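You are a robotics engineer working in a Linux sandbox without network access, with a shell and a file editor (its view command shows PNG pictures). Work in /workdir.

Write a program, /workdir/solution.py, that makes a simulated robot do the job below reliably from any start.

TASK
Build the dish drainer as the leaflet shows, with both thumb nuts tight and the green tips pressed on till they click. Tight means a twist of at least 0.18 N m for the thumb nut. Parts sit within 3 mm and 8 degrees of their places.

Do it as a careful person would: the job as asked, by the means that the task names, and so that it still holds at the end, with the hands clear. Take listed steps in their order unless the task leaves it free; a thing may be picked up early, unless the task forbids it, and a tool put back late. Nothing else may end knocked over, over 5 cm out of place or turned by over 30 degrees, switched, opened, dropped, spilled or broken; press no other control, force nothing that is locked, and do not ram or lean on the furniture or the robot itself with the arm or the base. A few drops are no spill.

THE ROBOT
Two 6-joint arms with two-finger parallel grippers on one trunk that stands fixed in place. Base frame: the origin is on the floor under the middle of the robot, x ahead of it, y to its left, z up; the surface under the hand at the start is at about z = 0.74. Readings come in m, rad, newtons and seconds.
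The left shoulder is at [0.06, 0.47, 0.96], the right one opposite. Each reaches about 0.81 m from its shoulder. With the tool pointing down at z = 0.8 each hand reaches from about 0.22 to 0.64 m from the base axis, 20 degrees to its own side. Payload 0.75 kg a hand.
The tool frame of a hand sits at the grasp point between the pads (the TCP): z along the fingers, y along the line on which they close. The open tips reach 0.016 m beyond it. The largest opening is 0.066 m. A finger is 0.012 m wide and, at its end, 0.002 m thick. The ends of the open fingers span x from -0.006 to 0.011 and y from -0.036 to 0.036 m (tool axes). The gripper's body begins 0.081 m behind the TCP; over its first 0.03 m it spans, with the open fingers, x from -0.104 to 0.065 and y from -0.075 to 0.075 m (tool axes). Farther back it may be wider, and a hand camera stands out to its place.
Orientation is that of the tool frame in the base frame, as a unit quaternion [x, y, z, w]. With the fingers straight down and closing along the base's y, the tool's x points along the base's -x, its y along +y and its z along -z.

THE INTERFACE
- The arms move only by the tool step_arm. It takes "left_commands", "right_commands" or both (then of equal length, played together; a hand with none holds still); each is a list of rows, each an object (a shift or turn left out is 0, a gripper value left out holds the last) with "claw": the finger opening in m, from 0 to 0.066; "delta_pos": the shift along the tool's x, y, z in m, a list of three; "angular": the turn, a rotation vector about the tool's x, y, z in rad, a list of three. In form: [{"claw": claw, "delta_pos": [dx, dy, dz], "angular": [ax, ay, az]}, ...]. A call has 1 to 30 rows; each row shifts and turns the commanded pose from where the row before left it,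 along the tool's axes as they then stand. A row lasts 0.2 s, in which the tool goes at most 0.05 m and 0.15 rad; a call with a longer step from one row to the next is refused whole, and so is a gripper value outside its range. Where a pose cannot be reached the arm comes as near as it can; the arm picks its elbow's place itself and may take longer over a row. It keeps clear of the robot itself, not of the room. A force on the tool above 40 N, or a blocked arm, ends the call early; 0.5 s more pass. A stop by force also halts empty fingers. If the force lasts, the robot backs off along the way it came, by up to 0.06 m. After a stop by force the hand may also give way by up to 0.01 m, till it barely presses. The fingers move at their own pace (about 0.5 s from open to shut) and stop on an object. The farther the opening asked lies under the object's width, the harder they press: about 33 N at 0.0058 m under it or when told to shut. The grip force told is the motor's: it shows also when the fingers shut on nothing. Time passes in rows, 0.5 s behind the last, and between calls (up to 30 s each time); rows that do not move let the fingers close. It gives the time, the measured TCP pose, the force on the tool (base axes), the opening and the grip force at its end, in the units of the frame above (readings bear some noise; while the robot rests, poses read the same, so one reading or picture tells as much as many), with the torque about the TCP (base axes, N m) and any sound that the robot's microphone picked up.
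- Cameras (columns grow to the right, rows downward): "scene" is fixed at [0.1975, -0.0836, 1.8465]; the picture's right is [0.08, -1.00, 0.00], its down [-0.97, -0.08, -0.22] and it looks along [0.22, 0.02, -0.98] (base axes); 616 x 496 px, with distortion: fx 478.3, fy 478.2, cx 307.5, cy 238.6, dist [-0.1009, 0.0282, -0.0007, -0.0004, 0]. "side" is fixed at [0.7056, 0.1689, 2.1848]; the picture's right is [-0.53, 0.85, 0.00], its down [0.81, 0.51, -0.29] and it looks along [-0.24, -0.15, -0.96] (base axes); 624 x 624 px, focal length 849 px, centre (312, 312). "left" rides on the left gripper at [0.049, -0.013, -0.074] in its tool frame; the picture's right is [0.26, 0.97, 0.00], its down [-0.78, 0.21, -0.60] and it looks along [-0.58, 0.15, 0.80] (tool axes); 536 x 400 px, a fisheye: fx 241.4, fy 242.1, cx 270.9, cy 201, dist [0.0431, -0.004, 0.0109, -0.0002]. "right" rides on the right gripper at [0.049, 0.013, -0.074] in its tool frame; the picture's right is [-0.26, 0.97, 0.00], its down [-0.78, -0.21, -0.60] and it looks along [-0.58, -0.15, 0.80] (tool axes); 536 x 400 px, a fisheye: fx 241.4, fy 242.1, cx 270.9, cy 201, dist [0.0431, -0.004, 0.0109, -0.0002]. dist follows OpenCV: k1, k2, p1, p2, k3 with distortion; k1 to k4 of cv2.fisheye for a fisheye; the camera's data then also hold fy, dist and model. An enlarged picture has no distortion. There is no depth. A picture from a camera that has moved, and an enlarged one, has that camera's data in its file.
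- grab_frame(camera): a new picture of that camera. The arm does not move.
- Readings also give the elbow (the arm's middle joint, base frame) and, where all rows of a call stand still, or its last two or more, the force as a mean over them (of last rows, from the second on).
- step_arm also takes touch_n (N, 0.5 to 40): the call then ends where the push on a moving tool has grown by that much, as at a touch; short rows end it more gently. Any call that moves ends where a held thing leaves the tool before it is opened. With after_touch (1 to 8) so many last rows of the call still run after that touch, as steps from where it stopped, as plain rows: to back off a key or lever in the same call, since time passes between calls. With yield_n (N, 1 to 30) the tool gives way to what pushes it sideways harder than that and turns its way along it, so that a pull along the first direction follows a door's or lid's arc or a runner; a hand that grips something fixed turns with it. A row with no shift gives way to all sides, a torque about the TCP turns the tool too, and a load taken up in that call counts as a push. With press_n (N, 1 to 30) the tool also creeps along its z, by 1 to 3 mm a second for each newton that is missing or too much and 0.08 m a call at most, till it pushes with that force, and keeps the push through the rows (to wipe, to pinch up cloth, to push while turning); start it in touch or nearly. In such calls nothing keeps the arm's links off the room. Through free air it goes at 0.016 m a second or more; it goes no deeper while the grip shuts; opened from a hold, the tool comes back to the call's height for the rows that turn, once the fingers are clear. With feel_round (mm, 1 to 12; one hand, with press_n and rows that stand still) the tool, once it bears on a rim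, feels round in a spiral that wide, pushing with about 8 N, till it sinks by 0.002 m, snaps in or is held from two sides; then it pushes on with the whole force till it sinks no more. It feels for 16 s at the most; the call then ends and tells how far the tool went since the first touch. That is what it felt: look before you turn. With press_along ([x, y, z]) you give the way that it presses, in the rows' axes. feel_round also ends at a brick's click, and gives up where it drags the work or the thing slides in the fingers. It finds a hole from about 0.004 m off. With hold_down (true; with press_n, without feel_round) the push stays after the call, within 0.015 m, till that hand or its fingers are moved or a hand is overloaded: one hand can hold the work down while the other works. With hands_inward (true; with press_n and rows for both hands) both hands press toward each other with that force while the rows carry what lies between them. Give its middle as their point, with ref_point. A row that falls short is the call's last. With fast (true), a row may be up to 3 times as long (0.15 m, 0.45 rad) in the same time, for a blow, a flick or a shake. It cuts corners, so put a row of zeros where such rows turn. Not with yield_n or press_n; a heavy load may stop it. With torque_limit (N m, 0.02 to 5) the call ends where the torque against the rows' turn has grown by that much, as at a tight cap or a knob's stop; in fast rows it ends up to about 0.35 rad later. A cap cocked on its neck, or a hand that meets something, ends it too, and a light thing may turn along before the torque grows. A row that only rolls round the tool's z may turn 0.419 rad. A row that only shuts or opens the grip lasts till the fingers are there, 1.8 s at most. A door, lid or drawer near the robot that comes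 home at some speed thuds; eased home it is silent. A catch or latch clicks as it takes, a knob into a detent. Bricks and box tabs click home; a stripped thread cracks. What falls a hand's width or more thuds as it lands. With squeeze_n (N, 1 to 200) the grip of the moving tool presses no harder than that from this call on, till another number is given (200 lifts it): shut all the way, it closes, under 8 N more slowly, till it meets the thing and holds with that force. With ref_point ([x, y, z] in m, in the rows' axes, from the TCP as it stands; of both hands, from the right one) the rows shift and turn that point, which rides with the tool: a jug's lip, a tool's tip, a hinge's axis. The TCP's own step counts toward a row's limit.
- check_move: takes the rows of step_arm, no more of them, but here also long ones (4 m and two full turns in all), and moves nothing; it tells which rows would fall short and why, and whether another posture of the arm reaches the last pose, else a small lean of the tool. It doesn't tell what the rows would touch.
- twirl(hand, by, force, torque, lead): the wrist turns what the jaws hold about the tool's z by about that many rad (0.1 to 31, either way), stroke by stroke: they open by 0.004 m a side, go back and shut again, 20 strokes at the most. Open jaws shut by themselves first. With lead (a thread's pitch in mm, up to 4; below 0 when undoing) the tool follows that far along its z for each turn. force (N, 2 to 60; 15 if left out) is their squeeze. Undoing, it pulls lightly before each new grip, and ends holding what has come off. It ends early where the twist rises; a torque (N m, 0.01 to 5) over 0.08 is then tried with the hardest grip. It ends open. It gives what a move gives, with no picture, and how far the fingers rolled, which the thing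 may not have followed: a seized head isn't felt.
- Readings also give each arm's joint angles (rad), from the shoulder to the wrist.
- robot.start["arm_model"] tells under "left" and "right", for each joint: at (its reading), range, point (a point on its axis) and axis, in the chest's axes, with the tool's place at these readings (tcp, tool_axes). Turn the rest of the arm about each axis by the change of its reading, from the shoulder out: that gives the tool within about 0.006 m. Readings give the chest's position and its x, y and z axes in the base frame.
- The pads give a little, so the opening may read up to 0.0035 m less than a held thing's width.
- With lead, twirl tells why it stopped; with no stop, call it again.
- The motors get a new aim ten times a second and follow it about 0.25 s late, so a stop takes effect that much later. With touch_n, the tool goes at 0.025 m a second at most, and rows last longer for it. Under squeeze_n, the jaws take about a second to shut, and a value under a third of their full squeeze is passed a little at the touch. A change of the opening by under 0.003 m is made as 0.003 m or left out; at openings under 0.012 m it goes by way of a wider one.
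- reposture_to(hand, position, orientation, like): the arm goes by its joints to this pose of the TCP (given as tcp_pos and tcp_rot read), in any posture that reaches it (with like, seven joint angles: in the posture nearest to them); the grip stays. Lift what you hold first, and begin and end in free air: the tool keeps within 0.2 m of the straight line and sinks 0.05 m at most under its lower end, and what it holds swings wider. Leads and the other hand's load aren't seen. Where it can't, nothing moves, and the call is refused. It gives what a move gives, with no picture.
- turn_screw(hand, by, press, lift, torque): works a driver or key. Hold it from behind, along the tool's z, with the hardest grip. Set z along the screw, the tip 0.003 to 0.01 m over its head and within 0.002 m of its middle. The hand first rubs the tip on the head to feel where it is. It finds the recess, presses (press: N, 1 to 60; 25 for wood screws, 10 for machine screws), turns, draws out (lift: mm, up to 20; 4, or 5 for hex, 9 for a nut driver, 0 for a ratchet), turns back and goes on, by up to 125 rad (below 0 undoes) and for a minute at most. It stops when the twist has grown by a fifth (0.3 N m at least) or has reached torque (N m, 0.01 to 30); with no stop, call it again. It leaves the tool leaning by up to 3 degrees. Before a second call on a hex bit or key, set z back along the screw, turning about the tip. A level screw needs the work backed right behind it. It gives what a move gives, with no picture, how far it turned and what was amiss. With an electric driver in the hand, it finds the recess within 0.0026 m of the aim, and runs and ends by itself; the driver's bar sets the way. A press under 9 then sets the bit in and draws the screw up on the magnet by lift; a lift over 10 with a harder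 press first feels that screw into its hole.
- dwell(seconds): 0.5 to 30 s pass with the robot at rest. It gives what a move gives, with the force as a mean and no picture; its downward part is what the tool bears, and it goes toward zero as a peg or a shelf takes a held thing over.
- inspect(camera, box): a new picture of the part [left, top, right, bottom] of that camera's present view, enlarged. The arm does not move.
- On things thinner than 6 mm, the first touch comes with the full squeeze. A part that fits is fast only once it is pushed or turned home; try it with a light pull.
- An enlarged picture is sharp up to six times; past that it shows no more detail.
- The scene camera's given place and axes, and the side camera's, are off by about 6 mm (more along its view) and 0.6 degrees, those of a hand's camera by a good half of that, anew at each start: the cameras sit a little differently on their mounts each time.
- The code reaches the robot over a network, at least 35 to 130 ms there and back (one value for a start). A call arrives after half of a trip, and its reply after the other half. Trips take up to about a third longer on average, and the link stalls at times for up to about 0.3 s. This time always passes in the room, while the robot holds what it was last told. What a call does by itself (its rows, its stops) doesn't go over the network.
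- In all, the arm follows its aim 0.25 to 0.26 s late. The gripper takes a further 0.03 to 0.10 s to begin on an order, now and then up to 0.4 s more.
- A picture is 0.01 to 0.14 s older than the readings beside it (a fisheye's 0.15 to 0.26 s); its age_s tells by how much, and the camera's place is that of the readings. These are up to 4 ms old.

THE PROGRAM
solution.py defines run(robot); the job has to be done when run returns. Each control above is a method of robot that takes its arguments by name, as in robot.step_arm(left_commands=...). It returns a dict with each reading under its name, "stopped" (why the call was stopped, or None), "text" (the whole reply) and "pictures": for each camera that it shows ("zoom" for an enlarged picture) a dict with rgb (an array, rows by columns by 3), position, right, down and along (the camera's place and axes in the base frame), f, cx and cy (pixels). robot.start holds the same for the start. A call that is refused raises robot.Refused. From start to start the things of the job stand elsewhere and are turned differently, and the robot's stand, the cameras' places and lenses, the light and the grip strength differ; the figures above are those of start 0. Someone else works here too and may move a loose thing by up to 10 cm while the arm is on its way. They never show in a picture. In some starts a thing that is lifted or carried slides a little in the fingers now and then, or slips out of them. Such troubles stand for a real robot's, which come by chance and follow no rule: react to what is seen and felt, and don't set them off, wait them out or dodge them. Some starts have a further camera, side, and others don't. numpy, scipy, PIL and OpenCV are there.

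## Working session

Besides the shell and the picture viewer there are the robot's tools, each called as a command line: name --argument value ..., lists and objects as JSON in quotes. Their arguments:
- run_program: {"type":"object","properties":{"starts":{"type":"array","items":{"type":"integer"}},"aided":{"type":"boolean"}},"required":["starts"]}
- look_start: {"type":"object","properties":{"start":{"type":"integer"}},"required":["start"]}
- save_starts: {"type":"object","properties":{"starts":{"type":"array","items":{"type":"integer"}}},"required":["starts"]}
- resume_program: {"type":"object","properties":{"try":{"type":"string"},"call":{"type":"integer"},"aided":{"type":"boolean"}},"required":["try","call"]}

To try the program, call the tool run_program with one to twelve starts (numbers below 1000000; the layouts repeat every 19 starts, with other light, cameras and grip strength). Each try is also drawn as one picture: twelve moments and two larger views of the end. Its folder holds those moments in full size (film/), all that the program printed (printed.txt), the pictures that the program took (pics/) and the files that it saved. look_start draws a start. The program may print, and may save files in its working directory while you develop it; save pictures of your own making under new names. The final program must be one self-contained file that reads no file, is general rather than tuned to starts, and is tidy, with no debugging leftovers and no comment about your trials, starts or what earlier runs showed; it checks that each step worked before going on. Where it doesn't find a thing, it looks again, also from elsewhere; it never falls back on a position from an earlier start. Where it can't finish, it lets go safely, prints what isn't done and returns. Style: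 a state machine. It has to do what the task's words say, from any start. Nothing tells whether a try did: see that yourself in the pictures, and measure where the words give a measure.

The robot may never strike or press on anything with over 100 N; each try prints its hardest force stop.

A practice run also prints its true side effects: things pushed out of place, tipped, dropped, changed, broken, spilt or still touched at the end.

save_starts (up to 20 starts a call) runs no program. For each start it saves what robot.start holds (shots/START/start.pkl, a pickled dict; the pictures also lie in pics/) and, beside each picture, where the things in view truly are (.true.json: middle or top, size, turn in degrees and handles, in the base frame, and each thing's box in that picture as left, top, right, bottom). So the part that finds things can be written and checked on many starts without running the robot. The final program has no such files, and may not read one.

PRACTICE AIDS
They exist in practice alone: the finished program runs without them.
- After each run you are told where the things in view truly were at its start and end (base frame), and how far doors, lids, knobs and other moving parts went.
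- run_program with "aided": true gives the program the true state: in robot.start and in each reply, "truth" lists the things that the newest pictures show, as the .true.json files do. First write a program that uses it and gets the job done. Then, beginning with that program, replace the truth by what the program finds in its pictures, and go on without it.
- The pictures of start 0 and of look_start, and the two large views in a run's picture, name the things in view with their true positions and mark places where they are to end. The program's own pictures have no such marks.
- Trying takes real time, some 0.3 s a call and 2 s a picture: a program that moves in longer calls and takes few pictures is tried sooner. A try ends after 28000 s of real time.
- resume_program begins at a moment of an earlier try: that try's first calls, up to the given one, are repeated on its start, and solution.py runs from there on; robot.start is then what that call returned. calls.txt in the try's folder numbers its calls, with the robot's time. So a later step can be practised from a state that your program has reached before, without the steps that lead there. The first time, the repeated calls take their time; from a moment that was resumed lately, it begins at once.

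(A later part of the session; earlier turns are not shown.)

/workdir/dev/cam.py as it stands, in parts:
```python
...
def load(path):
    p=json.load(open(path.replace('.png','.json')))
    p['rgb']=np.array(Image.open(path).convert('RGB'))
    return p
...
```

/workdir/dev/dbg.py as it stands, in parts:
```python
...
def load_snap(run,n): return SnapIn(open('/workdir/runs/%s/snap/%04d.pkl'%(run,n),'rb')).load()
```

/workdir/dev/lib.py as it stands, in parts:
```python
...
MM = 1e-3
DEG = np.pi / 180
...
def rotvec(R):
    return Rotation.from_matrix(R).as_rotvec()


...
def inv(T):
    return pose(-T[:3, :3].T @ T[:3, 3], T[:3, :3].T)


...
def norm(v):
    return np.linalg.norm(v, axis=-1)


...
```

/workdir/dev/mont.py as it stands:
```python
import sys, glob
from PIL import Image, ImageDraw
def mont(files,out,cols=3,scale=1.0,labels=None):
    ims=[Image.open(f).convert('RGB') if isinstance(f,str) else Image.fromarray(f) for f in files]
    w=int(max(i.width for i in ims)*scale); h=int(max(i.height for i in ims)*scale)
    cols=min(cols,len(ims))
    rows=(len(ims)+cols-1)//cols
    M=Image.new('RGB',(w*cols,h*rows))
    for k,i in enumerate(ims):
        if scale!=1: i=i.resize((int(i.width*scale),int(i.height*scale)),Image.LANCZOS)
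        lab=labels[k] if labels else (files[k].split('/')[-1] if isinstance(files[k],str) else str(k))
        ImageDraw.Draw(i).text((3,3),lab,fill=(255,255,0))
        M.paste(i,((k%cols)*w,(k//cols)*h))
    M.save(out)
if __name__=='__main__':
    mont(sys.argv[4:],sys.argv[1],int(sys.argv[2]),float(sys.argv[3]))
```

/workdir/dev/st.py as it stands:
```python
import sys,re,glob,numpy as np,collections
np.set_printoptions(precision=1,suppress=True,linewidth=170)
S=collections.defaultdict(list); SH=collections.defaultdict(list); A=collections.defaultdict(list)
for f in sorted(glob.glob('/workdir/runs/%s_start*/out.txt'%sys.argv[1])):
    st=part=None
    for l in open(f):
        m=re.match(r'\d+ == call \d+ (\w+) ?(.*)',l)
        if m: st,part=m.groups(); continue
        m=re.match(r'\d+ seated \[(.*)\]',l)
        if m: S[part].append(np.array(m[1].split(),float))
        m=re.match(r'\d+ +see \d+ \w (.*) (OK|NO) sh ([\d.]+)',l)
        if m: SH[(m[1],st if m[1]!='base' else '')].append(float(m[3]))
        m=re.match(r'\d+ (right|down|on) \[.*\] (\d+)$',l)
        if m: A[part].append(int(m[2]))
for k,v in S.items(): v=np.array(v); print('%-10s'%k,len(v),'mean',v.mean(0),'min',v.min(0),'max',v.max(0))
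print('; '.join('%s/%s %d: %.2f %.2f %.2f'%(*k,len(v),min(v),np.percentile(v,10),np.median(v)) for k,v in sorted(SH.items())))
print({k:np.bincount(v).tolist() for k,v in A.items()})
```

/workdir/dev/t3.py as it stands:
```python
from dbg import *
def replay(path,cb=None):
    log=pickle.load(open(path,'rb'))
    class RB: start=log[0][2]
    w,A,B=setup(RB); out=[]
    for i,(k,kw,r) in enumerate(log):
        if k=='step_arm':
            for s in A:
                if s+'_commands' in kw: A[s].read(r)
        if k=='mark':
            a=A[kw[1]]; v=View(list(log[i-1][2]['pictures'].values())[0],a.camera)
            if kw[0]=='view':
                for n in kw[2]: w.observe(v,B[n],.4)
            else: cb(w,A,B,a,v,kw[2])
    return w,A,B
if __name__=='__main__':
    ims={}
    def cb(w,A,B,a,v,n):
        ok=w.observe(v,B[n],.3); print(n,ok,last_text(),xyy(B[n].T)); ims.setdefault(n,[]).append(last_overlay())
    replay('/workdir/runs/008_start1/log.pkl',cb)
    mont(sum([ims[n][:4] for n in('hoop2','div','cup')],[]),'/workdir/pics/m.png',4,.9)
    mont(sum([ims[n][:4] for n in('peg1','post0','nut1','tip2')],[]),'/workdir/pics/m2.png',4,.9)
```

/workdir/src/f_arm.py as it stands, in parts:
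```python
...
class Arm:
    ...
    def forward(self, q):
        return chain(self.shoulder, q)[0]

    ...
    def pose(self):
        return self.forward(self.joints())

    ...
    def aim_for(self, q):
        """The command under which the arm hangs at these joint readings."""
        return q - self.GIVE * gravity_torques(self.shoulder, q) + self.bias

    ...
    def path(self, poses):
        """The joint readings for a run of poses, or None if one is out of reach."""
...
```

View /workdir/pics/m.png

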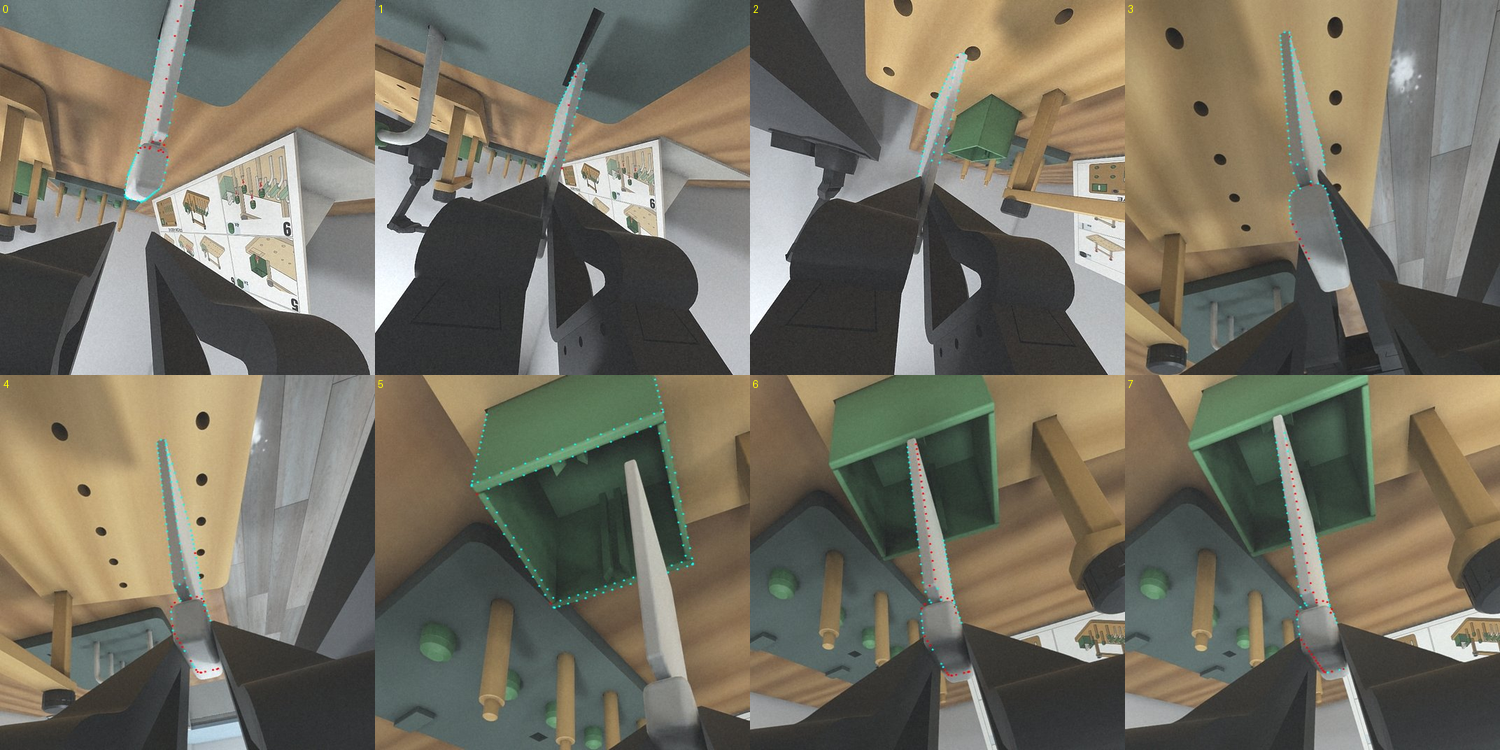

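```bash
cd /workdir; ls shots | head -30; python3 - <<'E'
import json,glob
f=sorted(glob.glob('shots/0/pics/*.true.json')+glob.glob('shots/0/*.true.json'))
print(f)
d=json.load(open(f[0]))
for t in (d if isinstance(d,list) else d.get('things',d)):
    print(t)
E
cat dev/dims.py | head -60
```

```text
0
1
10
11
12
13
14
15
16
17
18
2
3
4
5
6
7
8
9
['shots/0/pics/000_left.true.json', 'shots/0/pics/000_right.true.json', 'shots/0/pics/000_scene.true.json', 'shots/0/pics/000_side.true.json']
{'name': 'dish drainer base', 'centre': [0.457, 0.007, 0.752], 'size': [0.34, 0.22, 0.025], 'yaw': -87.0, 'tilt': 0, 'foot_top_z': [0.74, 0.765], 'box': [116, 54, 385, 219]}
{'name': 'plate hoop', 'centre': [0.418, 0.415, 0.793], 'size': [0.012, 0.1, 0.096], 'yaw': -90.0, 'tilt': 0, 'foot_top_z': [0.745, 0.841], 'box': [453, 160, 498, 226]}
{'name': 'plate hoop', 'centre': [0.418, 0.371, 0.793], 'size': [0.012, 0.1, 0.096], 'yaw': -90.0, 'tilt': 0, 'foot_top_z': [0.745, 0.841], 'box': [436, 154, 485, 222]}
{'name': 'plate hoop', 'centre': [0.418, 0.327, 0.793], 'size': [0.012, 0.1, 0.096], 'yaw': -90.0, 'tilt': 0, 'foot_top_z': [0.745, 0.841], 'box': [417, 146, 471, 219]}
{'name': 'plate hoop', 'centre': [0.418, 0.283, 0.793], 'size': [0.012, 0.1, 0.096], 'yaw': -90.0, 'tilt': 0, 'foot_top_z': [0.745, 0.841], 'box': [398, 139, 454, 215]}
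{'name': 'plate hoop', 'centre': [0.418, 0.239, 0.793], 'size': [0.012, 0.1, 0.096], 'yaw': -90.0, 'tilt': 0, 'foot_top_z': [0.745, 0.841], 'box': [378, 131, 433, 204]}
{'name': 'bottle peg', 'centre': [0.354, -0.245, 0.801], 'size': [0.014, 0.014, 0.112], 'yaw': -88.0, 'tilt': 0, 'foot_top_z': [0.745, 0.857], 'box': [26, 46, 90, 81]}
{'name': 'bottle peg', 'centre': [0.416, -0.243, 0.801], 'size': [0.014, 0.014, 0.112], 'yaw': -88.0, 'tilt': 0, 'foot_top_z': [0.745, 0.857], 'box': [39, 92, 92, 129]}
{'name': 'bottle peg', 'centre': [0.478, -0.24, 0.801], 'size': [0.014, 0.014, 0.112], 'yaw': -88.0, 'tilt': 0, 'foot_top_z': [0.745, 0.857], 'box': [56, 131, 98, 165]}
{'name': 'bottle peg', 'centre': [0.54, -0.238, 0.801], 'size': [0.014, 0.014, 0.112], 'yaw': -88.0, 'tilt': 0, 'foot_top_z': [0.745, 0.857]}
{'name': 'rail post', 'centre': [0.553, -0.352, 0.818], 'size': [0.014, 0.014, 0.146], 'yaw': -88.0, 'tilt': 0, 'foot_top_z': [0.745, 0.891]}
{'name': 'rail post', 'centre': [0.493, -0.355, 0.818], 'size': [0.014, 0.014, 0.146], 'yaw': -88.0, 'tilt': 0, 'foot_top_z': [0.745, 0.891], 'box': [12, 132, 50, 158]}
{'name': 'cloth rail', 'centre': [0.456, -0.416, 0.774], 'size': [0.215, 0.024, 0.012], 'yaw': 2.0, 'tilt': 0, 'foot_top_z': [0.768, 0.78], 'box': [-21, 32, 51, 159]}
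{'name': 'cutlery cup', 'centre': [0.558, 0.38, 0.8], 'size': [0.076, 0.056, 0.08], 'yaw': -90.0, 'tilt': 0, 'foot_top_z': [0.76, 0.84], 'box': [392, 239, 422, 273]}
{'name': 'cup divider', 'centre': [0.555, 0.265, 0.795], 'size': [0.012, 0.049, 0.1], 'yaw': 0.0, 'tilt': 2, 'foot_top_z': [0.745, 0.845]}
{'name': 'peg tip', 'centre': [0.346, -0.303, 0.771], 'size': [0.021, 0.021, 0.023], 'yaw': -88.0, 'tilt': 0, 'foot_top_z': [0.76, 0.783], 'box': [35, 39, 62, 66]}
from t3 import *
import inspect as ins
from scipy.spatial import cKDTree
def fitdims(make,views,Ts,prior,its=(9,7,5,4,3,3,2.5),free=None):
    # views: list of (view, camera pose, hulls, group); Ts: pose per group
    par={k:float(p.default) for k,p in ins.signature(make).parameters.items()}; keys=[k for k in par if free is None or k in free]; p0=dict(par)
    Ts=list(Ts); X=np.zeros(6*len(Ts)+3*len(views)); nk=len(keys)
    for reach in its:
        sh=make(**par); pert=[make(**{**par,k:par[k]+.1}) for k in keys]; Js=[];ds=[];ws=[]
        for i,(v,C,H,g) in enumerate(views):
            T=pose(X[6*len(Ts)+3*i:][:3]*1e-3)@inv(C)@Ts[g]; o=Outline(v,sh,T,H)
            if len(o.uv)<5: continue
            d,cl=o.offsets(reach); J=np.zeros((len(d),nk+len(X)))
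            for j,s2 in enumerate(pert):
                o2=Outline(v,s2,T,H); dist,ix=cKDTree(np.c_[o2.uv,o2.normal*30,o2.points*3000]).query(np.c_[o.uv,o.normal*30,o.points*3000])
                J[:,j]=np.clip(((o2.uv[ix]-o.uv)*unit(o.normal+o2.normal[ix])).sum(1),-1,1)/.1*(dist<15)
            Jt=o.jacobian(T[:3,3]); J[:,nk+6*g:nk+6*g+6]=Jt@np.kron(np.diag([MM,DEG]),T[:3,:3]); J[:,nk+6*len(Ts)+3*i:][:,:3]=Jt[:,:3]*MM
            Js.append(J);ds.append(d);ws.append(cl*o.weight)
        J,d,w0=np.vstack(Js),np.concatenate(ds),np.concatenate(ws); x=np.zeros(J.shape[1])
        pr=1/np.r_[[2.]*nk,np.tile(prior,len(Ts)),[.4]*(3*len(views))]**2; cur=np.r_[[par[k]-p0[k] for k in keys],X]
        for k in range(5):
            w=w0/(1+((d-J@x)/max(reach*.5*.8**k,.7))**2)**2; Hs=J.T@(J*w[:,None])+np.diag(pr)
            x=np.linalg.solve(Hs,J.T@(w*d)-pr*cur)
        for j,k in enumerate(keys): par[k]+=x[j]
        for k in('bevel',):
            if k in par: par[k]=max(par[k],.2)
        X+=x[nk:]
        for g in range(len(Ts)): Ts[g]=Ts[g]@pose(x[nk+6*g:][:3]*MM,rot(x[nk+6*g+3:][:3]*DEG))
    sd=np.sqrt(np.diag(np.linalg.inv(Hs)))
    print(make.__name__,' '.join('%s=%.2f(%.2f)'%(k,par[k],sd[j]) for j,k in enumerate(keys)),'inl %.2f'%((np.abs(d-J@x)<1)@w0/w0.sum()))
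    sh=make(**par)
    return [overlay(canvas(v),v,sh,pose(X[6*len(Ts)+3*i:][:3]*1e-3)@inv(C)@Ts[g],H) for i,(v,C,H,g) in enumerate(views)],Ts
if __name__=='__main__':
    V={};TT={};TR={}
    for g,st in enumerate((1,4)):
        def cb(w,A,B,a,v,n):
            V.setdefault(n,[]).append((v,inv(B[n].parent.pose())@a.camera.pose(),w.hiding(B[n],a.camera),g)); TT[n]=B[n].T
        replay(f'/workdir/runs/008_start{st}/log.pkl',cb)
    ims=[]
    for n,mk in dict(hoop2=make_hoop,div=make_divider,cup=make_cup,peg1=make_peg,post0=make_post,nut1=make_nut,tip2=make_tip,rail=make_rail).items():
        T=TT[n]@(mm(R=Ry(-1.9*DEG)) if n=='div' else np.eye(4))
        im,Ts=fitdims(mk,V[n],[T]*2,[2,2,.05]+([1.5,1.5,1] if n in('div','hoop2','post0','peg1') else [.05,.05,1])); ims+=[i[60:-60,90:-90] for i in im[2:4]]; print('    ',*[xyy(T) for T in Ts])
    mont(ims,'/workdir/pics/m.png',6,.9)
```

```bash
cd /workdir; sed -n 1,40p dev/t3.py; ls runs/008_start1 runs/008_start1/pics | head -90 | tr '\n' ' '
```

```text
from dbg import *
def replay(path,cb=None):
    log=pickle.load(open(path,'rb'))
    class RB: start=log[0][2]
    w,A,B=setup(RB); out=[]
    for i,(k,kw,r) in enumerate(log):
        if k=='step_arm':
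            for s in A:
                if s+'_commands' in kw: A[s].read(r)
        if k=='mark':
            a=A[kw[1]]; v=View(list(log[i-1][2]['pictures'].values())[0],a.camera)
            if kw[0]=='view':
                for n in kw[2]: w.observe(v,B[n],.4)
            else: cb(w,A,B,a,v,kw[2])
    return w,A,B
if __name__=='__main__':
    ims={}
    def cb(w,A,B,a,v,n):
        ok=w.observe(v,B[n],.3); print(n,ok,last_text(),xyy(B[n].T)); ims.setdefault(n,[]).append(last_overlay())
    replay('/workdir/runs/008_start1/log.pkl',cb)
    mont(sum([ims[n][:4] for n in('hoop2','div','cup')],[]),'/workdir/pics/m.png',4,.9)
    mont(sum([ims[n][:4] for n in('peg1','post0','nut1','tip2')],[]),'/workdir/pics/m2.png',4,.9)
runs/008_start1: calls.txt film film.png log.pkl m0.png m1.png m2.png m3.png m4.png out.txt pics printed.txt solution.py  runs/008_start1/pics: 000_left.json 000_left.png 000_right.json 000_right.png 000_scene.json 000_scene.png 000_side.json 000_side.png 002_left.json 002_left.png 004_left.json 004_left.png 007_left.json 007_left.png 010_left.json 010_left.png 012_left.json 012_left.png 015_left.json 015_left.png 017_left.json 017_left.png 018_zoom.json 018_zoom.png 020_left.json 020_left.png 021_zoom.json 021_zoom.png 024_left.json 024_left.png 025_zoom.json 025_zoom.png 027_left.json 027_left.png 029_left.json 029_left.png 030_zoom.json 030_zoom.png 033_left.json 033_left.png 034_zoom.json 034_zoom.png 036_left.json 036_left.png 037_zoom.json 037_zoom.png 040_left.json 040_left.png 042_left.json 042_left.png 043_zoom.json 043_zoom.png 045_left.json 045_left.png 046_zoom.json 046_zoom.png 049_left.json 049_left.png 050_zoom.json 050_zoom.png 053_left.json 053_left.png 055_left.json 055_left.png 056_zoom.json 056_zoom.png 058_left.json 058_left.png 059_zoom.json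 059_zoom.png 062_left.json 062_left.png 063_zoom.json 063_zoom.png 
```

```bash
cd /workdir; python3 - <<'E'
import sys; sys.path.insert(0,'dev')
from PIL import Image
from mont import mont
import numpy as np,glob
fs=sorted(glob.glob('runs/008_start1/pics/*_zoom.png'))[:24]
print([f[-12:-9] for f in fs])
mont([np.array(Image.open(f).convert('RGB')) for f in fs],'pics/m.png',6,.5)
E
```

```text
['018', '021', '025', '030', '034', '037', '043', '046', '050', '056', '059', '063', '083', '086', '089', '093', '096', '102', '105', '108', '112', '115', '121', '124']
```

View /workdir/pics/m.png

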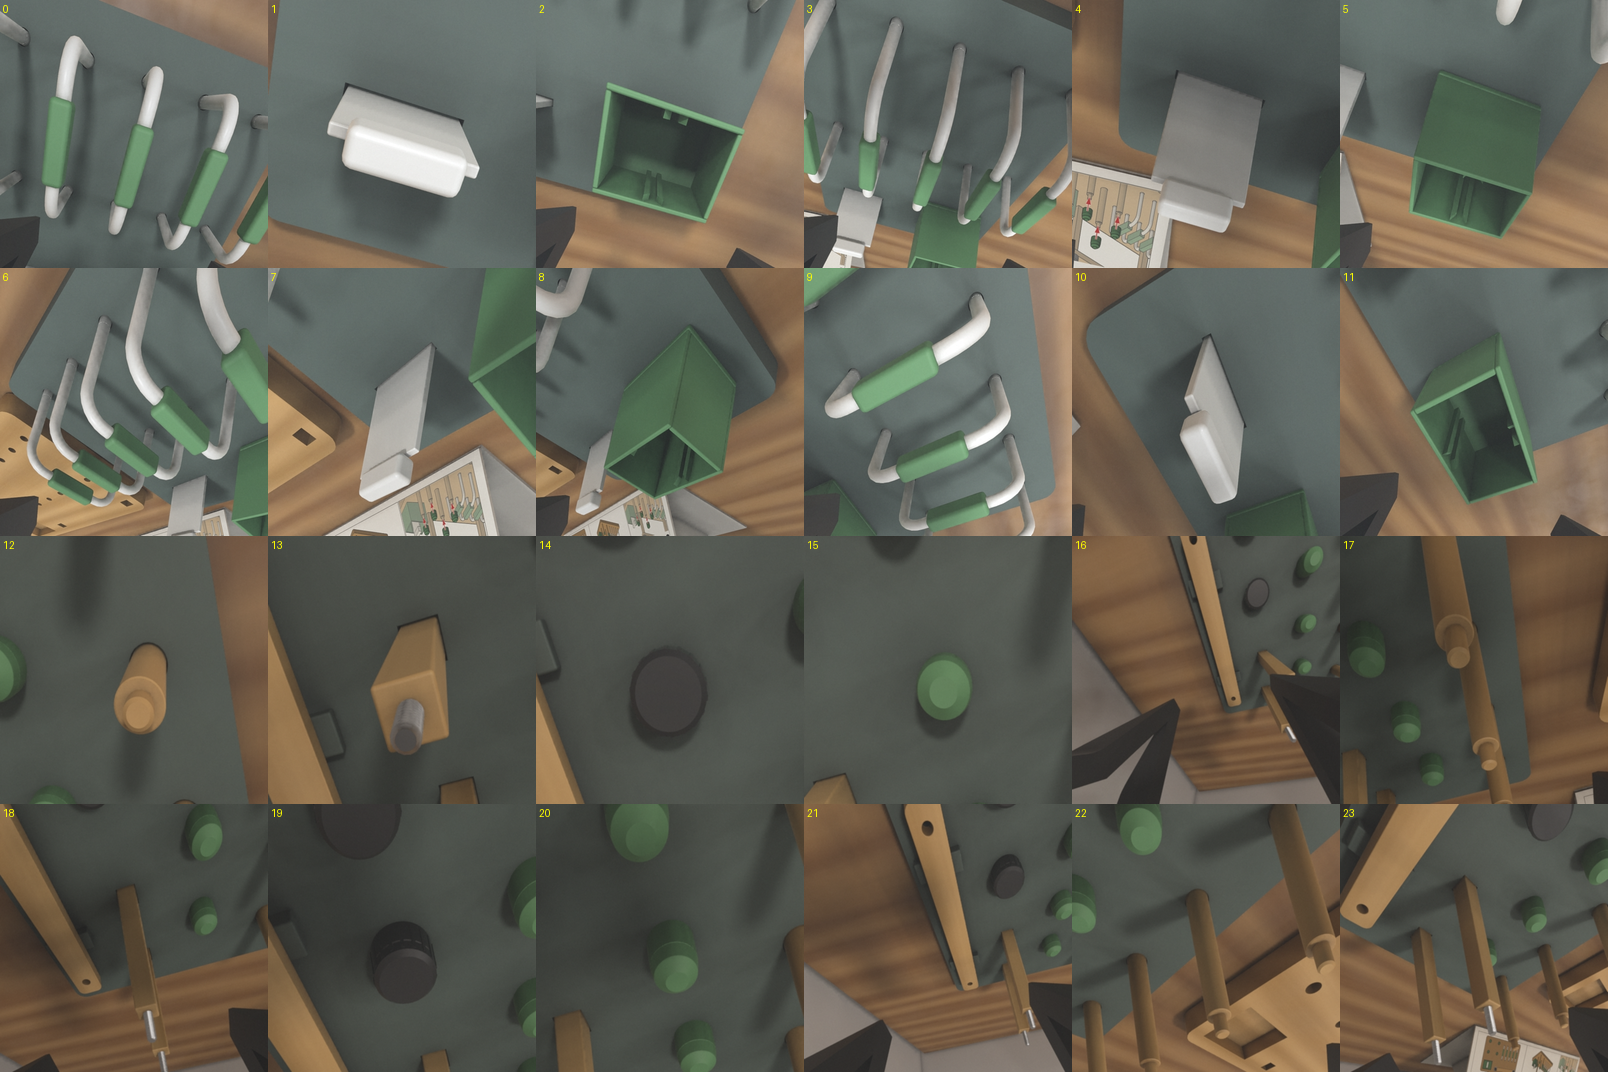

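```bash
cd /workdir; for s in 29 27; do awk '/== call.*start_nut/{p=1} /== call.*cup/{p=0} p' runs/033_start$s/out.txt | grep -E "start_nut|stroke|regrip \[|tight|seated|SETBACK| on " | sed 's/  */ /g' | cut -c1-110 | head -48; done; grep -h "== call.*\(fetch thumb\|fetch cup\|fetch divider\|lower_in divider\|fetch hoop\)" runs/033_start29/out.txt | head
```

```text
284 == call 157 start_nut thumb nut
297 on [ 1.37 -0.96 -3.78] 0
301 stroke 5.672 [ 0.73 -1.03 4.44] 2.593 26.6 False
307 regrip [ -1.53 -0.59 142.07] [-0.15 -1.58 2.43]
315 stroke 4.845 [ 0.44 -3.59 5.53] 2.59 26.6 False
321 regrip [ -2.19 -0.72 141.49] [-0.58 -2.84 3.23]
329 stroke 4.017 [ 1.09 -3.22 5.41] 2.592 26.6 False
335 regrip [ -1.71 -0.65 140.62] [ 0.45 -2.67 4.95]
344 stroke 3.19 [ 1.66 -2.24 4.45] 2.588 26.9 False
349 regrip [ -1.42 -0.38 139.72] [ 1.62 -3.09 6.99]
358 stroke 2.362 [-0.67 -2.48 1.93] 2.589 26.9 False
364 regrip [ -1.7 -0.6 139.13] [ 0.81 -2.99 3.24]
378 stroke 1.534 [-0.11 -2.3 1.42] 2.594 26.9 False
383 regrip [ -1.6 -0.5 138.63] [ 1.63 -3.07 4.44]
398 stroke 0.7068 [-0.29 -3.22 0.83] 2.59 26.6 False
403 regrip [ -1.79 -0.76 136.91] [ 0.66 -2.42 2.69]
411 stroke 0 [-0.12 -0.66 0.02] -0.8839 26.6 True
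416 tight [-0.11 -0.17 0.45] -0.6638 26.6
420 seated [-1.02 0.4 2.22 -4.73 -3.16 0.65]
439 == call 241 start_nut thumb nut
452 on [ 1.49 1.45 -2.3 ] 0
457 stroke 5.672 [0.33 1.19 6.32] 2.585 26.6 False
462 regrip [ 1.24 0.2 143.14] [-1.33 -1.9 0.93]
471 stroke 4.845 [-2.41 0.95 5.56] 2.587 26.6 False
476 regrip [ 1.18 0.27 142.33] [-1.34 -2.35 1.58]
485 stroke 4.017 [ 1.31 -0.09 4.33] 2.585 26.6 False
491 regrip [ 1.79 -0.71 141.91] [ 0.31 -0.34 -1.91]
499 stroke 3.19 [-1.01 1.61 6.7 ] 2.587 26.9 False
505 regrip [ 0.61 -1.48 140.29] [0.42 0.84 1.05]
513 stroke 2.362 [-1.08 0.25 4.47] 2.587 26.9 False
518 regrip [ 0.2 -1.58 139.36] [ 0.13 -0.33 0.72]
532 stroke 1.534 [-2.01 -1.14 2.66] 2.591 26.9 False
538 regrip [ -0.05 -2.46 138.74] [-0.3 -0.02 2.1 ]
552 stroke 0.7068 [-2.47 -1.92 2.24] 2.589 26.6 False
558 regrip [ -0.52 -2.53 138.06] [-0.16 -0.95 2.34]
567 stroke 0 [-1.26 -2.07 1.87] -0.9436 26.6 True
572 tight [-1.17 -1.72 1.87] -0.6831 26.6
576 seated [-0.39 0.45 6.27 0.02 -0.57 -0.05]
576 SETBACK check the thumb nut is 6.3 mm and 1 degrees off its place
594 regrip [ 0.22 0.52 143.34] [ 4.15 0.98 33.35]
602 stroke 0 [-0.09 0.26 6.42] -2.55 27.2 True
603 tight [-0.46 0.33 6.12] -2.516 26.9
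607 seated [ 0.26 -0.27 6.51 -0.89 -0.16 0.12]
607 SETBACK check the thumb nut is 6.5 mm and 1 degrees off its place
628 regrip [ 0.9 -0.05 143.78] [ 2.4 0.44 41.77]
636 stroke 0 [ 0.01 -0.27 6.95] -2.546 26.9 True
637 tight [ 0.12 -0.38 6.77] -2.514 26.9
641 seated [ 0.39 0.3 11.84 -1.58 5.07 -1.86]
265 == call 146 start_nut thumb nut
278 on [ 1.9 0.17 -3.15] 0
282 stroke 5.672 [ 0.41 -2.7 4.44] 2.594 26.6 False
288 regrip [ -1.43 0.93 142.53] [-0.44 -2.28 0.64]
297 stroke 4.845 [-0.51 -1.41 5.63] 2.595 26.6 False
302 regrip [ -1.3 0.47 141.69] [-0.11 -1.2 3.29]
310 stroke 4.017 [ 1.86 -0.52 5.87] 2.593 26.6 False
316 regrip [ -0.84 1.59 140.96] [ 2.03 -1.3 3.01]
324 stroke 3.19 [ 0.03 -1.25 4.75] 2.59 26.9 False
330 regrip [ -0.86 0.67 140.01] [ 0.97 -1.49 2.51]
338 stroke 2.362 [-0.4 0.03 3.32] 2.597 26.9 False
344 regrip [ -1.19 0.36 139.04] [ 0.66 -0.7 3.7 ]
358 stroke 1.534 [ 0.78 -0.53 1.87] 2.597 26.9 False
363 regrip [ -0.28 0.28 138.58] [ 0.26 -0.24 0.91]
377 stroke 0.7068 [ 0.31 -0.25 1.04] 2.588 26.6 False
383 regrip [ -1.58 0.53 137.75] [0.66 0.2 2.21]
391 stroke 0 [-2.87 -0.27 1.28] -0.9769 26.6 True
397 tight [-1.79 0.31 1.38] -0.6682 26.6
401 seated [ 0.04 1.19 0.44 -0.77 -2.53 0.43]
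420 == call 230 start_nut thumb nut
434 on [-0.26 1.13 -1.14] 0
439 on [-0.4 2.39 -2.3 ] 1
443 stroke 5.672 [ 0.34 -0.25 6.16] 2.588 26.6 False
448 regrip [ -1.63 -1.42 142.75] [ 2.58 -0.37 -2.46]
457 stroke 4.845 [-6.88 -1.41 5.9 ] 2.587 26.6 False
463 regrip [ -1.48 -1.16 141.89] [-2.61 -1.87 0.43]
471 stroke 4.017 [-4.51 0.61 4.79] 2.59 26.9 False
476 regrip [ -1.27 -0.96 141.34] [-2.66 -1.4 1.09]
485 stroke 3.19 [-4.54 -0.2 4.35] 2.593 26.9 False
491 regrip [ -1.45 -0.98 140.63] [-3.16 -2.67 -1.72]
499 stroke 2.362 [-3.6 -0.42 2.72] 2.588 26.9 False
505 regrip [ -1.92 -1.36 139.63] [-0.57 -2.9 0.44]
519 stroke 1.534 [-5.29 -0.64 3.67] 2.59 26.9 False
524 regrip [ -1.82 -1.38 138.47] [-1.84 -0.57 1.75]
538 stroke 0.7068 [-4.36 -0.14 1.07] 2.59 26.6 False
544 regrip [ -1.73 -0.78 137.65] [-0.89 -2.03 -1.43]
552 stroke 0 [-2.96 -2.96 0.94] -1.094 26.6 True
557 tight [-4.18 -2.68 0.67] -0.7403 26.6
561 seated [-2.85 0.89 5.08 1.53 -3.86 -2.13]
561 SETBACK check the thumb nut is 6.2 mm and 4 degrees off its place
580 regrip [ -2.12 0.79 142.08] [ 3.16 3.18 39.31]
587 stroke 0 [-2.36 0.45 5.57] -2.527 26.9 True
592 tight [-1.5 -0.77 3.71] -2.288 26.6
596 seated [-3.49 1.73 9.18 -2.41 -1.63 -2.19]
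596 SETBACK check the thumb nut is 10.1 mm and 3 degrees off its place
616 regrip [ -2.57 3.1 145.2 ] [ 2.54 1.99 34.09]
624 stroke 0 [-2.34 2.85 8.71] -2.538 26.9 True
627 tight [-1.49 1.81 6.76] -2.366 26.6
236 == call 136 fetch thumb nut
265 == call 149 fetch thumb nut
420 == call 231 fetch thumb nut
```

```bash
cd /workdir; grep -n "== call" runs/033_start29/out.txt | sed -n '48,70p'; sed -n '312,330p' runs/033_start29/calls.txt | cut -c1-330; ls runs/033_start29
```

```text
182:388 == call 215 turn_nut thumb nut
184:399 == call 218 regrip_nut thumb nut
187:407 == call 224 turn_nut thumb nut
192:416 == call 226 let_go thumb nut
193:420 == call 229 check thumb nut
197:420 == call 231 choose thumb nut
198:420 == call 231 fetch thumb nut
204:439 == call 241 carry thumb nut
205:439 == call 241 start_nut thumb nut
211:452 == call 250 turn_nut thumb nut
213:458 == call 252 regrip_nut thumb nut
216:467 == call 258 turn_nut thumb nut
218:472 == call 260 regrip_nut thumb nut
221:481 == call 266 turn_nut thumb nut
223:486 == call 268 regrip_nut thumb nut
226:495 == call 274 turn_nut thumb nut
228:500 == call 276 regrip_nut thumb nut
231:509 == call 282 turn_nut thumb nut
233:514 == call 284 regrip_nut thumb nut
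236:522 == call 290 turn_nut thumb nut
238:534 == call 293 regrip_nut thumb nut
241:542 == call 299 turn_nut thumb nut
243:553 == call 302 regrip_nut thumb nut
312 574.2 s step_arm
313 576.0 s step_arm
314 576.1 s grab_frame
315 576.2 s inspect
316 577.4 s step_arm
317 578.4 s step_arm
318 580.8 s step_arm
319 583.0 s step_arm
320 583.8 s reposture_to
321 587.9 s step_arm
322 588.0 s grab_frame
323 588.3 s inspect
324 589.5 s step_arm
325 592.0 s step_arm
326 594.4 s step_arm
327 594.5 s inspect
328 598.3 s step_arm
329 599.7 s step_arm
330 600.7 s step_arm
calls.txt
film
film.png
out.txt
ov
pics
printed.txt
snap
solution.py
```

```bash
cd /workdir; cat > /tmp/a.py <<'E'
import sys; sys.path.insert(0,'/workdir/dev')
from dbg import *
import glob,re
for run in ('033_start29','033_start27'):
    L=[l.split() for l in open(f'/workdir/runs/{run}/out.txt') if '== call' in l and 'thumb' in l]
    for l in L:
        n=int(l[3])
        if l[4] in('turn_nut','let_go','regrip_nut','check'):
            job,name=load_snap(run,n); p=job.part; a=job.arms[p.side]
            if p.side=='right' or name in('let_go','check'):
                base=job.base.pose()
                print(run[-2:],n,name,p.side,'tcp z %.1f'%((a.pose()[2,3]-base[2,3])/MM),'aim-aimfor z %.1f'%((a.forward(a.aim)[2,3]-a.forward(a.aim_for(a.q))[2,3])/MM),'F',a.force,a.synced,'post z %.1f'%(p.holder.T[2,3]/MM), 'nut %.1f'%((p.pose()[2,3]-base[2,3])/MM))
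E
python3 /tmp/a.py
```

```text
29 226 let_go left tcp z 140.1 aim-aimfor z -13.3 F [ 2.  -2.1  1.6] False post z -18.6 nut 118.8
29 229 check left tcp z 177.5 aim-aimfor z -10.8 F [ 3.4 -3.2  0.8] False post z -18.6 nut 118.4
29 250 turn_nut right tcp z 145.1 aim-aimfor z -5.7 F [3.6 2.6 4.8] True post z -18.7 nut 125.0
29 252 regrip_nut right tcp z 144.4 aim-aimfor z 0.3 F [9.4 7.3 4.5] True post z -18.7 nut 124.0
29 258 turn_nut right tcp z 148.2 aim-aimfor z -2.7 F [2.3 2.3 0.9] True post z -18.6 nut 124.4
29 260 regrip_nut right tcp z 147.8 aim-aimfor z 0.1 F [8.4 8.5 4.1] True post z -18.6 nut 123.3
29 266 turn_nut right tcp z 144.8 aim-aimfor z -2.6 F [5.3 4.9 1.3] True post z -18.5 nut 123.6
29 268 regrip_nut right tcp z 144.1 aim-aimfor z -0.2 F [-3.4 -2.9 -0.5] True post z -18.5 nut 122.5
29 274 turn_nut right tcp z 142.2 aim-aimfor z -2.6 F [4.6 4.9 1.8] True post z -18.5 nut 123.2
29 276 regrip_nut right tcp z 146.2 aim-aimfor z -1.9 F [3.  3.  0.1] True post z -18.5 nut 121.7
29 282 turn_nut right tcp z 142.9 aim-aimfor z -2.9 F [-5.2 -3.3 -1.3] True post z -18.5 nut 121.9
29 284 regrip_nut right tcp z 143.6 aim-aimfor z 0.4 F [7.1 7.2 2.5] True post z -18.5 nut 120.9
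29 290 turn_nut right tcp z 143.1 aim-aimfor z -3.0 F [0.3 1.  0.4] True post z -18.5 nut 121.0
29 293 regrip_nut right tcp z 143.4 aim-aimfor z -0.1 F [6.5 7.2 1.4] True post z -18.5 nut 120.1
29 299 turn_nut right tcp z 141.4 aim-aimfor z -3.0 F [ 0.3 -1.1  0.4] True post z -18.5 nut 120.5
29 302 regrip_nut right tcp z 141.8 aim-aimfor z -0.0 F [7.  7.1 0.6] True post z -18.5 nut 119.3
29 308 turn_nut right tcp z 143.5 aim-aimfor z -2.8 F [5.6 5.3 2.2] True post z -18.4 nut 119.6
29 310 let_go right tcp z 144.4 aim-aimfor z -17.4 F [ 1.1  0.6 -0.2] False post z -18.4 nut 120.5
29 313 check right tcp z 176.9 aim-aimfor z -10.1 F [-2.8 -2.4 -3.5] False post z -18.4 nut 118.6
29 323 regrip_nut right tcp z 181.1 aim-aimfor z -2.4 F [2.3 4.8 1.4] True post z -18.4 nut 124.7
29 330 turn_nut right tcp z 147.9 aim-aimfor z -2.9 F [-1.2 -1.5  0.6] True post z -18.4 nut 125.0
29 332 let_go right tcp z 147.6 aim-aimfor z -17.1 F [ 1.3  2.1 -0.3] False post z -18.4 nut 124.8
29 335 check right tcp z 172.7 aim-aimfor z -6.0 F [-1.6 -1.4 -4. ] False post z -18.4 nut 118.6
29 345 regrip_nut right tcp z 180.1 aim-aimfor z -1.8 F [ 3.5  4.8 -0.1] True post z -18.3 nut 125.1
29 352 turn_nut right tcp z 151.4 aim-aimfor z -2.9 F [ 4.2  6.3 -0.2] True post z -18.3 nut 125.5
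29 354 let_go right tcp z 151.3 aim-aimfor z -16.4 F [ 3.5  3.4 -0.3] False post z -18.3 nut 125.4
29 357 check right tcp z 170.9 aim-aimfor z -4.2 F [5.7 5.6 0.1] False post z -18.3 nut 118.7
29 367 regrip_nut right tcp z 178.6 aim-aimfor z -0.6 F [0.5 0.8 0. ] True post z -18.3 nut 129.8
29 374 turn_nut right tcp z 156.8 aim-aimfor z -2.6 F [ 3.9  4.3 -0.1] True post z -18.3 nut 129.2
29 376 let_go right tcp z 156.6 aim-aimfor z -15.7 F [5.9 5.1 1.5] False post z -18.3 nut 129.1
29 379 check right tcp z 172.6 aim-aimfor z -6.0 F [-1.  -2.  -3.6] False post z -18.3 nut 118.7
29 389 regrip_nut right tcp z 177.6 aim-aimfor z 0.1 F [ 0.2  0.  -1. ] True post z -18.4 nut 129.5
29 396 turn_nut right tcp z 157.7 aim-aimfor z -3.2 F [-7.6 -7.6 -1.2] True post z -18.4 nut 130.0
29 398 let_go right tcp z 157.3 aim-aimfor z -14.8 F [4.3 4.5 1.3] False post z -18.4 nut 129.6
29 401 check right tcp z 168.0 aim-aimfor z -1.2 F [ 1.8  1.7 -3.6] False post z -18.4 nut 118.6
29 411 regrip_nut right tcp z 176.9 aim-aimfor z 0.8 F [1.7 2.4 0.1] True post z -18.4 nut 129.6
29 418 turn_nut right tcp z 153.8 aim-aimfor z -2.1 F [6.4 5.6 2.8] True post z -18.4 nut 128.8
29 420 let_go right tcp z 152.5 aim-aimfor z -14.0 F [6.6 6.5 3.2] False post z -18.4 nut 127.5
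29 423 check right tcp z 167.5 aim-aimfor z -0.8 F [ 1.1  0.5 -3.8] False post z -18.4 nut 118.6
29 433 regrip_nut right tcp z 175.8 aim-aimfor z 1.6 F [ 1.2  0.9 -1.3] True post z -18.4 nut 128.3
29 440 turn_nut right tcp z 153.2 aim-aimfor z -2.7 F [-6.8 -6.7  0. ] True post z -18.4 nut 128.2
29 442 let_go right tcp z 152.8 aim-aimfor z -13.8 F [4.4 4.4 0.6] False post z -18.4 nut 127.7
29 445 check right tcp z 167.9 aim-aimfor z -1.2 F [ 3.7  3.7 -2.9] False post z -18.4 nut 118.7
29 455 regrip_nut right tcp z 175.5 aim-aimfor z 1.7 F [1.2 2.9 0.1] True post z -18.3 nut 129.4
29 462 turn_nut right tcp z 152.5 aim-aimfor z -2.8 F [-2.2 -1.4 -0.1] True post z -18.3 nut 129.3
29 464 let_go right tcp z 151.6 aim-aimfor z -13.9 F [6.2 6.3 3.3] False post z -18.3 nut 128.5
29 467 check right tcp z 172.5 aim-aimfor z -5.8 F [ 4.5  4.3 -0.7] False post z -18.3 nut 118.7
27 215 let_go left tcp z 142.8 aim-aimfor z -13.2 F [ 1.6 -2.2  0.4] False post z -18.4 nut 120.0
27 218 check left tcp z 176.6 aim-aimfor z -10.2 F [ 4.4 -3.1  0. ] False post z -18.4 nut 118.6
27 242 turn_nut right tcp z 145.2 aim-aimfor z -9.8 F [3.3 3.1 4.4] True post z -18.8 nut 124.8
27 244 regrip_nut right tcp z 144.6 aim-aimfor z 0.0 F [ 8.8 10.   2.7] True post z -18.8 nut 123.8
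27 250 turn_nut right tcp z 146.6 aim-aimfor z -2.8 F [ 8.4 10.5  5.7] True post z -18.7 nut 123.9
27 252 regrip_nut right tcp z 146.4 aim-aimfor z 0.5 F [7.7 7.9 1.4] True post z -18.7 nut 123.1
27 258 turn_nut right tcp z 146.4 aim-aimfor z -2.8 F [6.2 7.5 3. ] True post z -18.6 nut 123.2
27 260 regrip_nut right tcp z 146.2 aim-aimfor z 0.1 F [ 9.  10.3  4.2] True post z -18.6 nut 122.4
27 266 turn_nut right tcp z 145.2 aim-aimfor z -2.7 F [7.6 8.7 5.2] True post z -18.5 nut 122.6
27 268 regrip_nut right tcp z 145.2 aim-aimfor z 0.2 F [2.5 3.6 0.4] True post z -18.5 nut 121.6
27 274 turn_nut right tcp z 145.7 aim-aimfor z -2.7 F [1.6 0.6 2. ] True post z -18.4 nut 122.0
27 276 regrip_nut right tcp z 144.8 aim-aimfor z 0.2 F [8.6 9.6 4.7] True post z -18.4 nut 120.9
27 282 turn_nut right tcp z 144.8 aim-aimfor z -2.8 F [7.6 8.7 4.3] True post z -18.4 nut 121.1
27 285 regrip_nut right tcp z 144.2 aim-aimfor z 1.8 F [7.9 8.3 2.4] True post z -18.4 nut 120.1
27 291 turn_nut right tcp z 142.1 aim-aimfor z -2.7 F [-1.5 -1.7  0.3] True post z -18.4 nut 119.9
27 294 regrip_nut right tcp z 141.8 aim-aimfor z 0.0 F [5.7 5.1 2.7] True post z -18.4 nut 119.3
27 300 turn_nut right tcp z 142.2 aim-aimfor z -2.8 F [-2.9 -3.6 -0.7] True post z -18.3 nut 119.2
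27 302 let_go right tcp z 142.2 aim-aimfor z -16.9 F [ 0.3  1.1 -0.2] False post z -18.3 nut 119.3
27 305 check right tcp z 172.5 aim-aimfor z -5.7 F [ 2.8  3.4 -2.1] False post z -18.3 nut 118.6
27 315 regrip_nut right tcp z 172.1 aim-aimfor z -1.1 F [-1.3 -2.8 -2.3] True post z -18.3 nut 123.8
27 322 turn_nut right tcp z 146.9 aim-aimfor z -3.0 F [-0.4 -3.8  0. ] True post z -18.3 nut 123.9
27 324 let_go right tcp z 145.4 aim-aimfor z -16.9 F [3.6 3.9 1.4] False post z -18.3 nut 122.4
27 327 check right tcp z 176.9 aim-aimfor z -10.1 F [8.1 9.3 1.3] False post z -18.3 nut 118.7
27 337 regrip_nut right tcp z 172.0 aim-aimfor z -1.0 F [2.5 3.8 0.2] True post z -18.2 nut 126.9
27 344 turn_nut right tcp z 148.3 aim-aimfor z -2.9 F [-3.2 -3.4 -0.4] True post z -18.2 nut 126.9
27 346 let_go right tcp z 146.8 aim-aimfor z -16.7 F [3.6 2.3 1.3] False post z -18.2 nut 125.5
27 349 check right tcp z 177.2 aim-aimfor z -10.3 F [5.3 7.1 1.2] False post z -18.2 nut 118.7
27 359 regrip_nut right tcp z 171.4 aim-aimfor z -0.4 F [4.3 6.  0.4] True post z -18.3 nut 125.8
27 366 turn_nut right tcp z 150.0 aim-aimfor z -2.8 F [5.4 5.  2.8] True post z -18.3 nut 125.6
27 368 let_go right tcp z 148.8 aim-aimfor z -16.1 F [1.5 3.  0.5] False post z -18.3 nut 124.5
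27 371 check right tcp z 173.6 aim-aimfor z -6.7 F [-0.2  0.5 -1.7] False post z -18.3 nut 118.7
27 381 regrip_nut right tcp z 171.3 aim-aimfor z -0.1 F [3.5 4.3 1. ] True post z -18.3 nut 127.4
27 388 turn_nut right tcp z 149.9 aim-aimfor z -2.5 F [3.1 1.9 1.1] True post z -18.4 nut 127.0
27 390 let_go right tcp z 148.4 aim-aimfor z -16.1 F [1.1 3.1 1.8] False post z -18.4 nut 125.5
27 393 check right tcp z 172.8 aim-aimfor z -5.9 F [ 0.2  0.2 -2.7] False post z -18.4 nut 118.6
27 403 regrip_nut right tcp z 171.7 aim-aimfor z -0.5 F [-0.3 -1.1 -0.5] True post z -18.3 nut 125.4
27 410 turn_nut right tcp z 143.7 aim-aimfor z -2.7 F [6.5 6.  3.6] True post z -18.3 nut 125.5
27 412 let_go right tcp z 142.5 aim-aimfor z -16.3 F [3.8 4.9 1.7] False post z -18.3 nut 124.2
27 415 check right tcp z 175.5 aim-aimfor z -8.6 F [ 9.1 11.   1.9] False post z -18.3 nut 118.6
27 425 regrip_nut right tcp z 171.8 aim-aimfor z -0.7 F [-1.7 -2.3 -1.8] True post z -18.4 nut 126.4
27 432 turn_nut right tcp z 147.3 aim-aimfor z -2.8 F [4.  4.6 1.9] True post z -18.4 nut 126.3
27 434 let_go right tcp z 145.5 aim-aimfor z -16.0 F [1.6 3.3 1. ] False post z -18.4 nut 124.5
27 437 check right tcp z 170.8 aim-aimfor z -4.0 F [-0.3 -0.3 -2.4] False post z -18.4 nut 118.6
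27 447 regrip_nut right tcp z 171.2 aim-aimfor z -0.0 F [3.  4.4 0.8] True post z -18.3 nut 126.1
27 454 turn_nut right tcp z 146.7 aim-aimfor z -1.2 F [7.1 7.2 3.8] True post z -18.3 nut 124.4
27 456 let_go right tcp z 144.8 aim-aimfor z -15.7 F [1.7 3.7 1. ] False post z -18.3 nut 122.5
27 459 check right tcp z 171.6 aim-aimfor z -4.7 F [-2.1 -1.4 -3.2] False post z -18.3 nut 118.6
```

```bash
cd /workdir; cat > /tmp/b.py <<'E'
import sys; sys.path.insert(0,'/workdir/dev')
from dbg import *
import glob,re,collections
S=collections.defaultdict(list)
for f in sorted(glob.glob('/workdir/runs/033_start*/out.txt')):
    run=f.split('/')[-2]
    L=[l.split() for l in open(f) if '== call' in l]
    for a,b in zip(L,L[1:]):
        if a[4]=='push_home':
            j0,_=load_snap(run,int(a[3])); j1,_=load_snap(run,int(b[3]))
            if j0.part.kind is not j1.part.kind: continue
            S[j0.part.name].append((norm(rotvec((inv(j0.part.T)@j1.part.T)[:3,:3]))/DEG,b[4]))
for k,v in S.items(): print(k,np.sort([x for x,s in v if s=='let_go'])[::-1][:8],[round(x,1) for x,s in v if s!='let_go'])
E
python3 /tmp/b.py; python3 dev/st.py 033
```

```text
post [1.82 1.38 1.14 1.06 1.06 1.03 0.97 0.95] []
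rail [0.69 0.49 0.44 0.42 0.39 0.32 0.31 0.3 ] []
cup [0.12 0.09 0.08 0.07 0.07 0.05 0.05 0.04] []
divider [9.44 6.91 6.63 5.53 4.53 4.48 4.14 3.65] [np.float64(43.2)]
hoop [0.98 0.57 0.55 0.47 0.46 0.43 0.37 0.32] []
peg [4.   2.97 2.92 2.63 2.45 2.42 2.39 2.39] []
tip [1.73 1.2  1.18 0.99 0.96 0.89 0.85 0.82] []
post       24 mean [-0.3 -0.1 -0.3  0.   0.  -0. ] min [-0.7 -0.8 -1.4 -0.2 -0.2 -0.8] max [0.  0.4 1.3 0.2 0.2 0.4]
rail       12 mean [-0.   0.2 -0.4  0.4  0.4  0. ] min [-1.8 -0.2 -1.5  0.  -0.1 -0.2] max [0.8 0.8 1.7 1.1 0.7 0.3]
thumb nut  39 mean [-0.7  0.5  4.7 -0.7 -0.1  0. ] min [-3.5 -1.2 -0.  -4.7 -3.9 -2.2] max [ 1.6  2.5 14.2  3.8  5.5  2.8]
cup        10 mean [-0.1  0.2 -0.2  0.2  0.   0. ] min [-0.6  0.  -0.5  0.1 -0.1 -0.1] max [0.3 0.9 0.1 0.3 0.1 0.3]
divider    9 mean [-0.6 -0.   1.2  0.7  0.  -0.2] min [-0.9 -0.3  0.5  0.2 -0.3 -0.5] max [-0.3  0.2  1.4  1.   0.3  0.1]
hoop       45 mean [-0.5  0.1 -0.7 -0.1  0.4  0. ] min [-1.4 -0.7 -1.4 -0.3 -2.6 -0.1] max [0.9 1.2 0.1 0.1 3.5 0.2]
peg        36 mean [-0.4  0.2 -0.2 -0.1 -0.  -0. ] min [-1.  -0.3 -1.7 -0.6 -0.3 -0.2] max [0.1 0.7 0.7 0.1 0.1 0.1]
tip        36 mean [ 0.3  0.3  0.7 -0.   0.2  0. ] min [-0.5 -0.6 -0.2 -0.9 -0.3 -0.4] max [1.7 1.3 1.7 0.7 0.9 0.3]
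base/ 738: 0.43 0.68 0.88; cup/check 10: 0.91 0.94 0.96; cup/fetch 41: 0.87 0.90 0.97; cup/lean_in 30: 0.85 0.92 0.96; cup/lower_in 11: 0.67 0.95 0.98; cup/push_home 10: 0.91 0.91 0.95; cup/search 2: 0.45 0.50 0.70; cup/stand 10: 0.89 0.93 0.95; divider/check 10: 0.32 0.77 0.88; divider/fetch 20: 0.83 0.85 0.88; divider/hand_over 30: 0.78 0.82 0.88; divider/lower_in 33: 0.24 0.72 0.79; divider/push_home 93: 0.27 0.42 0.72; divider/recover 1: 0.53 0.53 0.53; divider/search 4: 0.20 0.26 0.45; hoop/check 45: 0.74 0.86 0.91; hoop/fetch 90: 0.79 0.83 0.91; hoop/lean_in 135: 0.79 0.84 0.89; hoop/push_home 53: 0.82 0.84 0.86; peg/check 36: 0.55 0.58 0.73; peg/fetch 74: 0.59 0.88 0.93; peg/lean_in 111: 0.41 0.55 0.70; peg/lower_in 36: 0.52 0.59 0.73; peg/push_home 95: 0.46 0.60 0.71; peg/search 1: 0.85 0.85 0.85; post/check 24: 0.66 0.70 0.85; post/fetch 72: 0.63 0.74 0.94; post/lean_in 75: 0.51 0.63 0.78; post/push_home 26: 0.48 0.76 0.83; post/stand 12: 0.70 0.76 0.79; post/start_nut 24: 0.68 0.72 0.92; rail/check 12: 0.82 0.84 0.86; rail/fetch 24: 0.88 0.91 0.97; rail/lower_in 40: 0.84 0.89 0.92; rail/push_home 19: 0.83 0.84 0.88; thumb nut/check 39: 0.63 0.65 0.78; thumb nut/fetch 73: 0.45 0.64 0.78; thumb nut/regrip_nut 183: 0.58 0.71 0.80; thumb nut/search 17: 0.72 0.85 0.88; thumb nut/stand 11: 0.58 0.59 0.74; thumb nut/start_nut 51: 0.58 0.72 0.79; tip/check 36: 0.96 0.99 1.00; tip/fetch 72: 0.78 0.82 0.95; tip/lower_in 110: 0.72 0.76 0.83; tip/push_home 176: 0.71 0.77 0.82; tray/search 13: 0.75 0.78 0.87; tray/survey 48: 0.69 0.80 0.83
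{'post': [24, 1], 'rail': [12, 2], 'thumb nut': [24, 3], 'cup': [10], 'divider': [11], 'hoop': [45], 'peg': [37], 'tip': [36, 1]}
```

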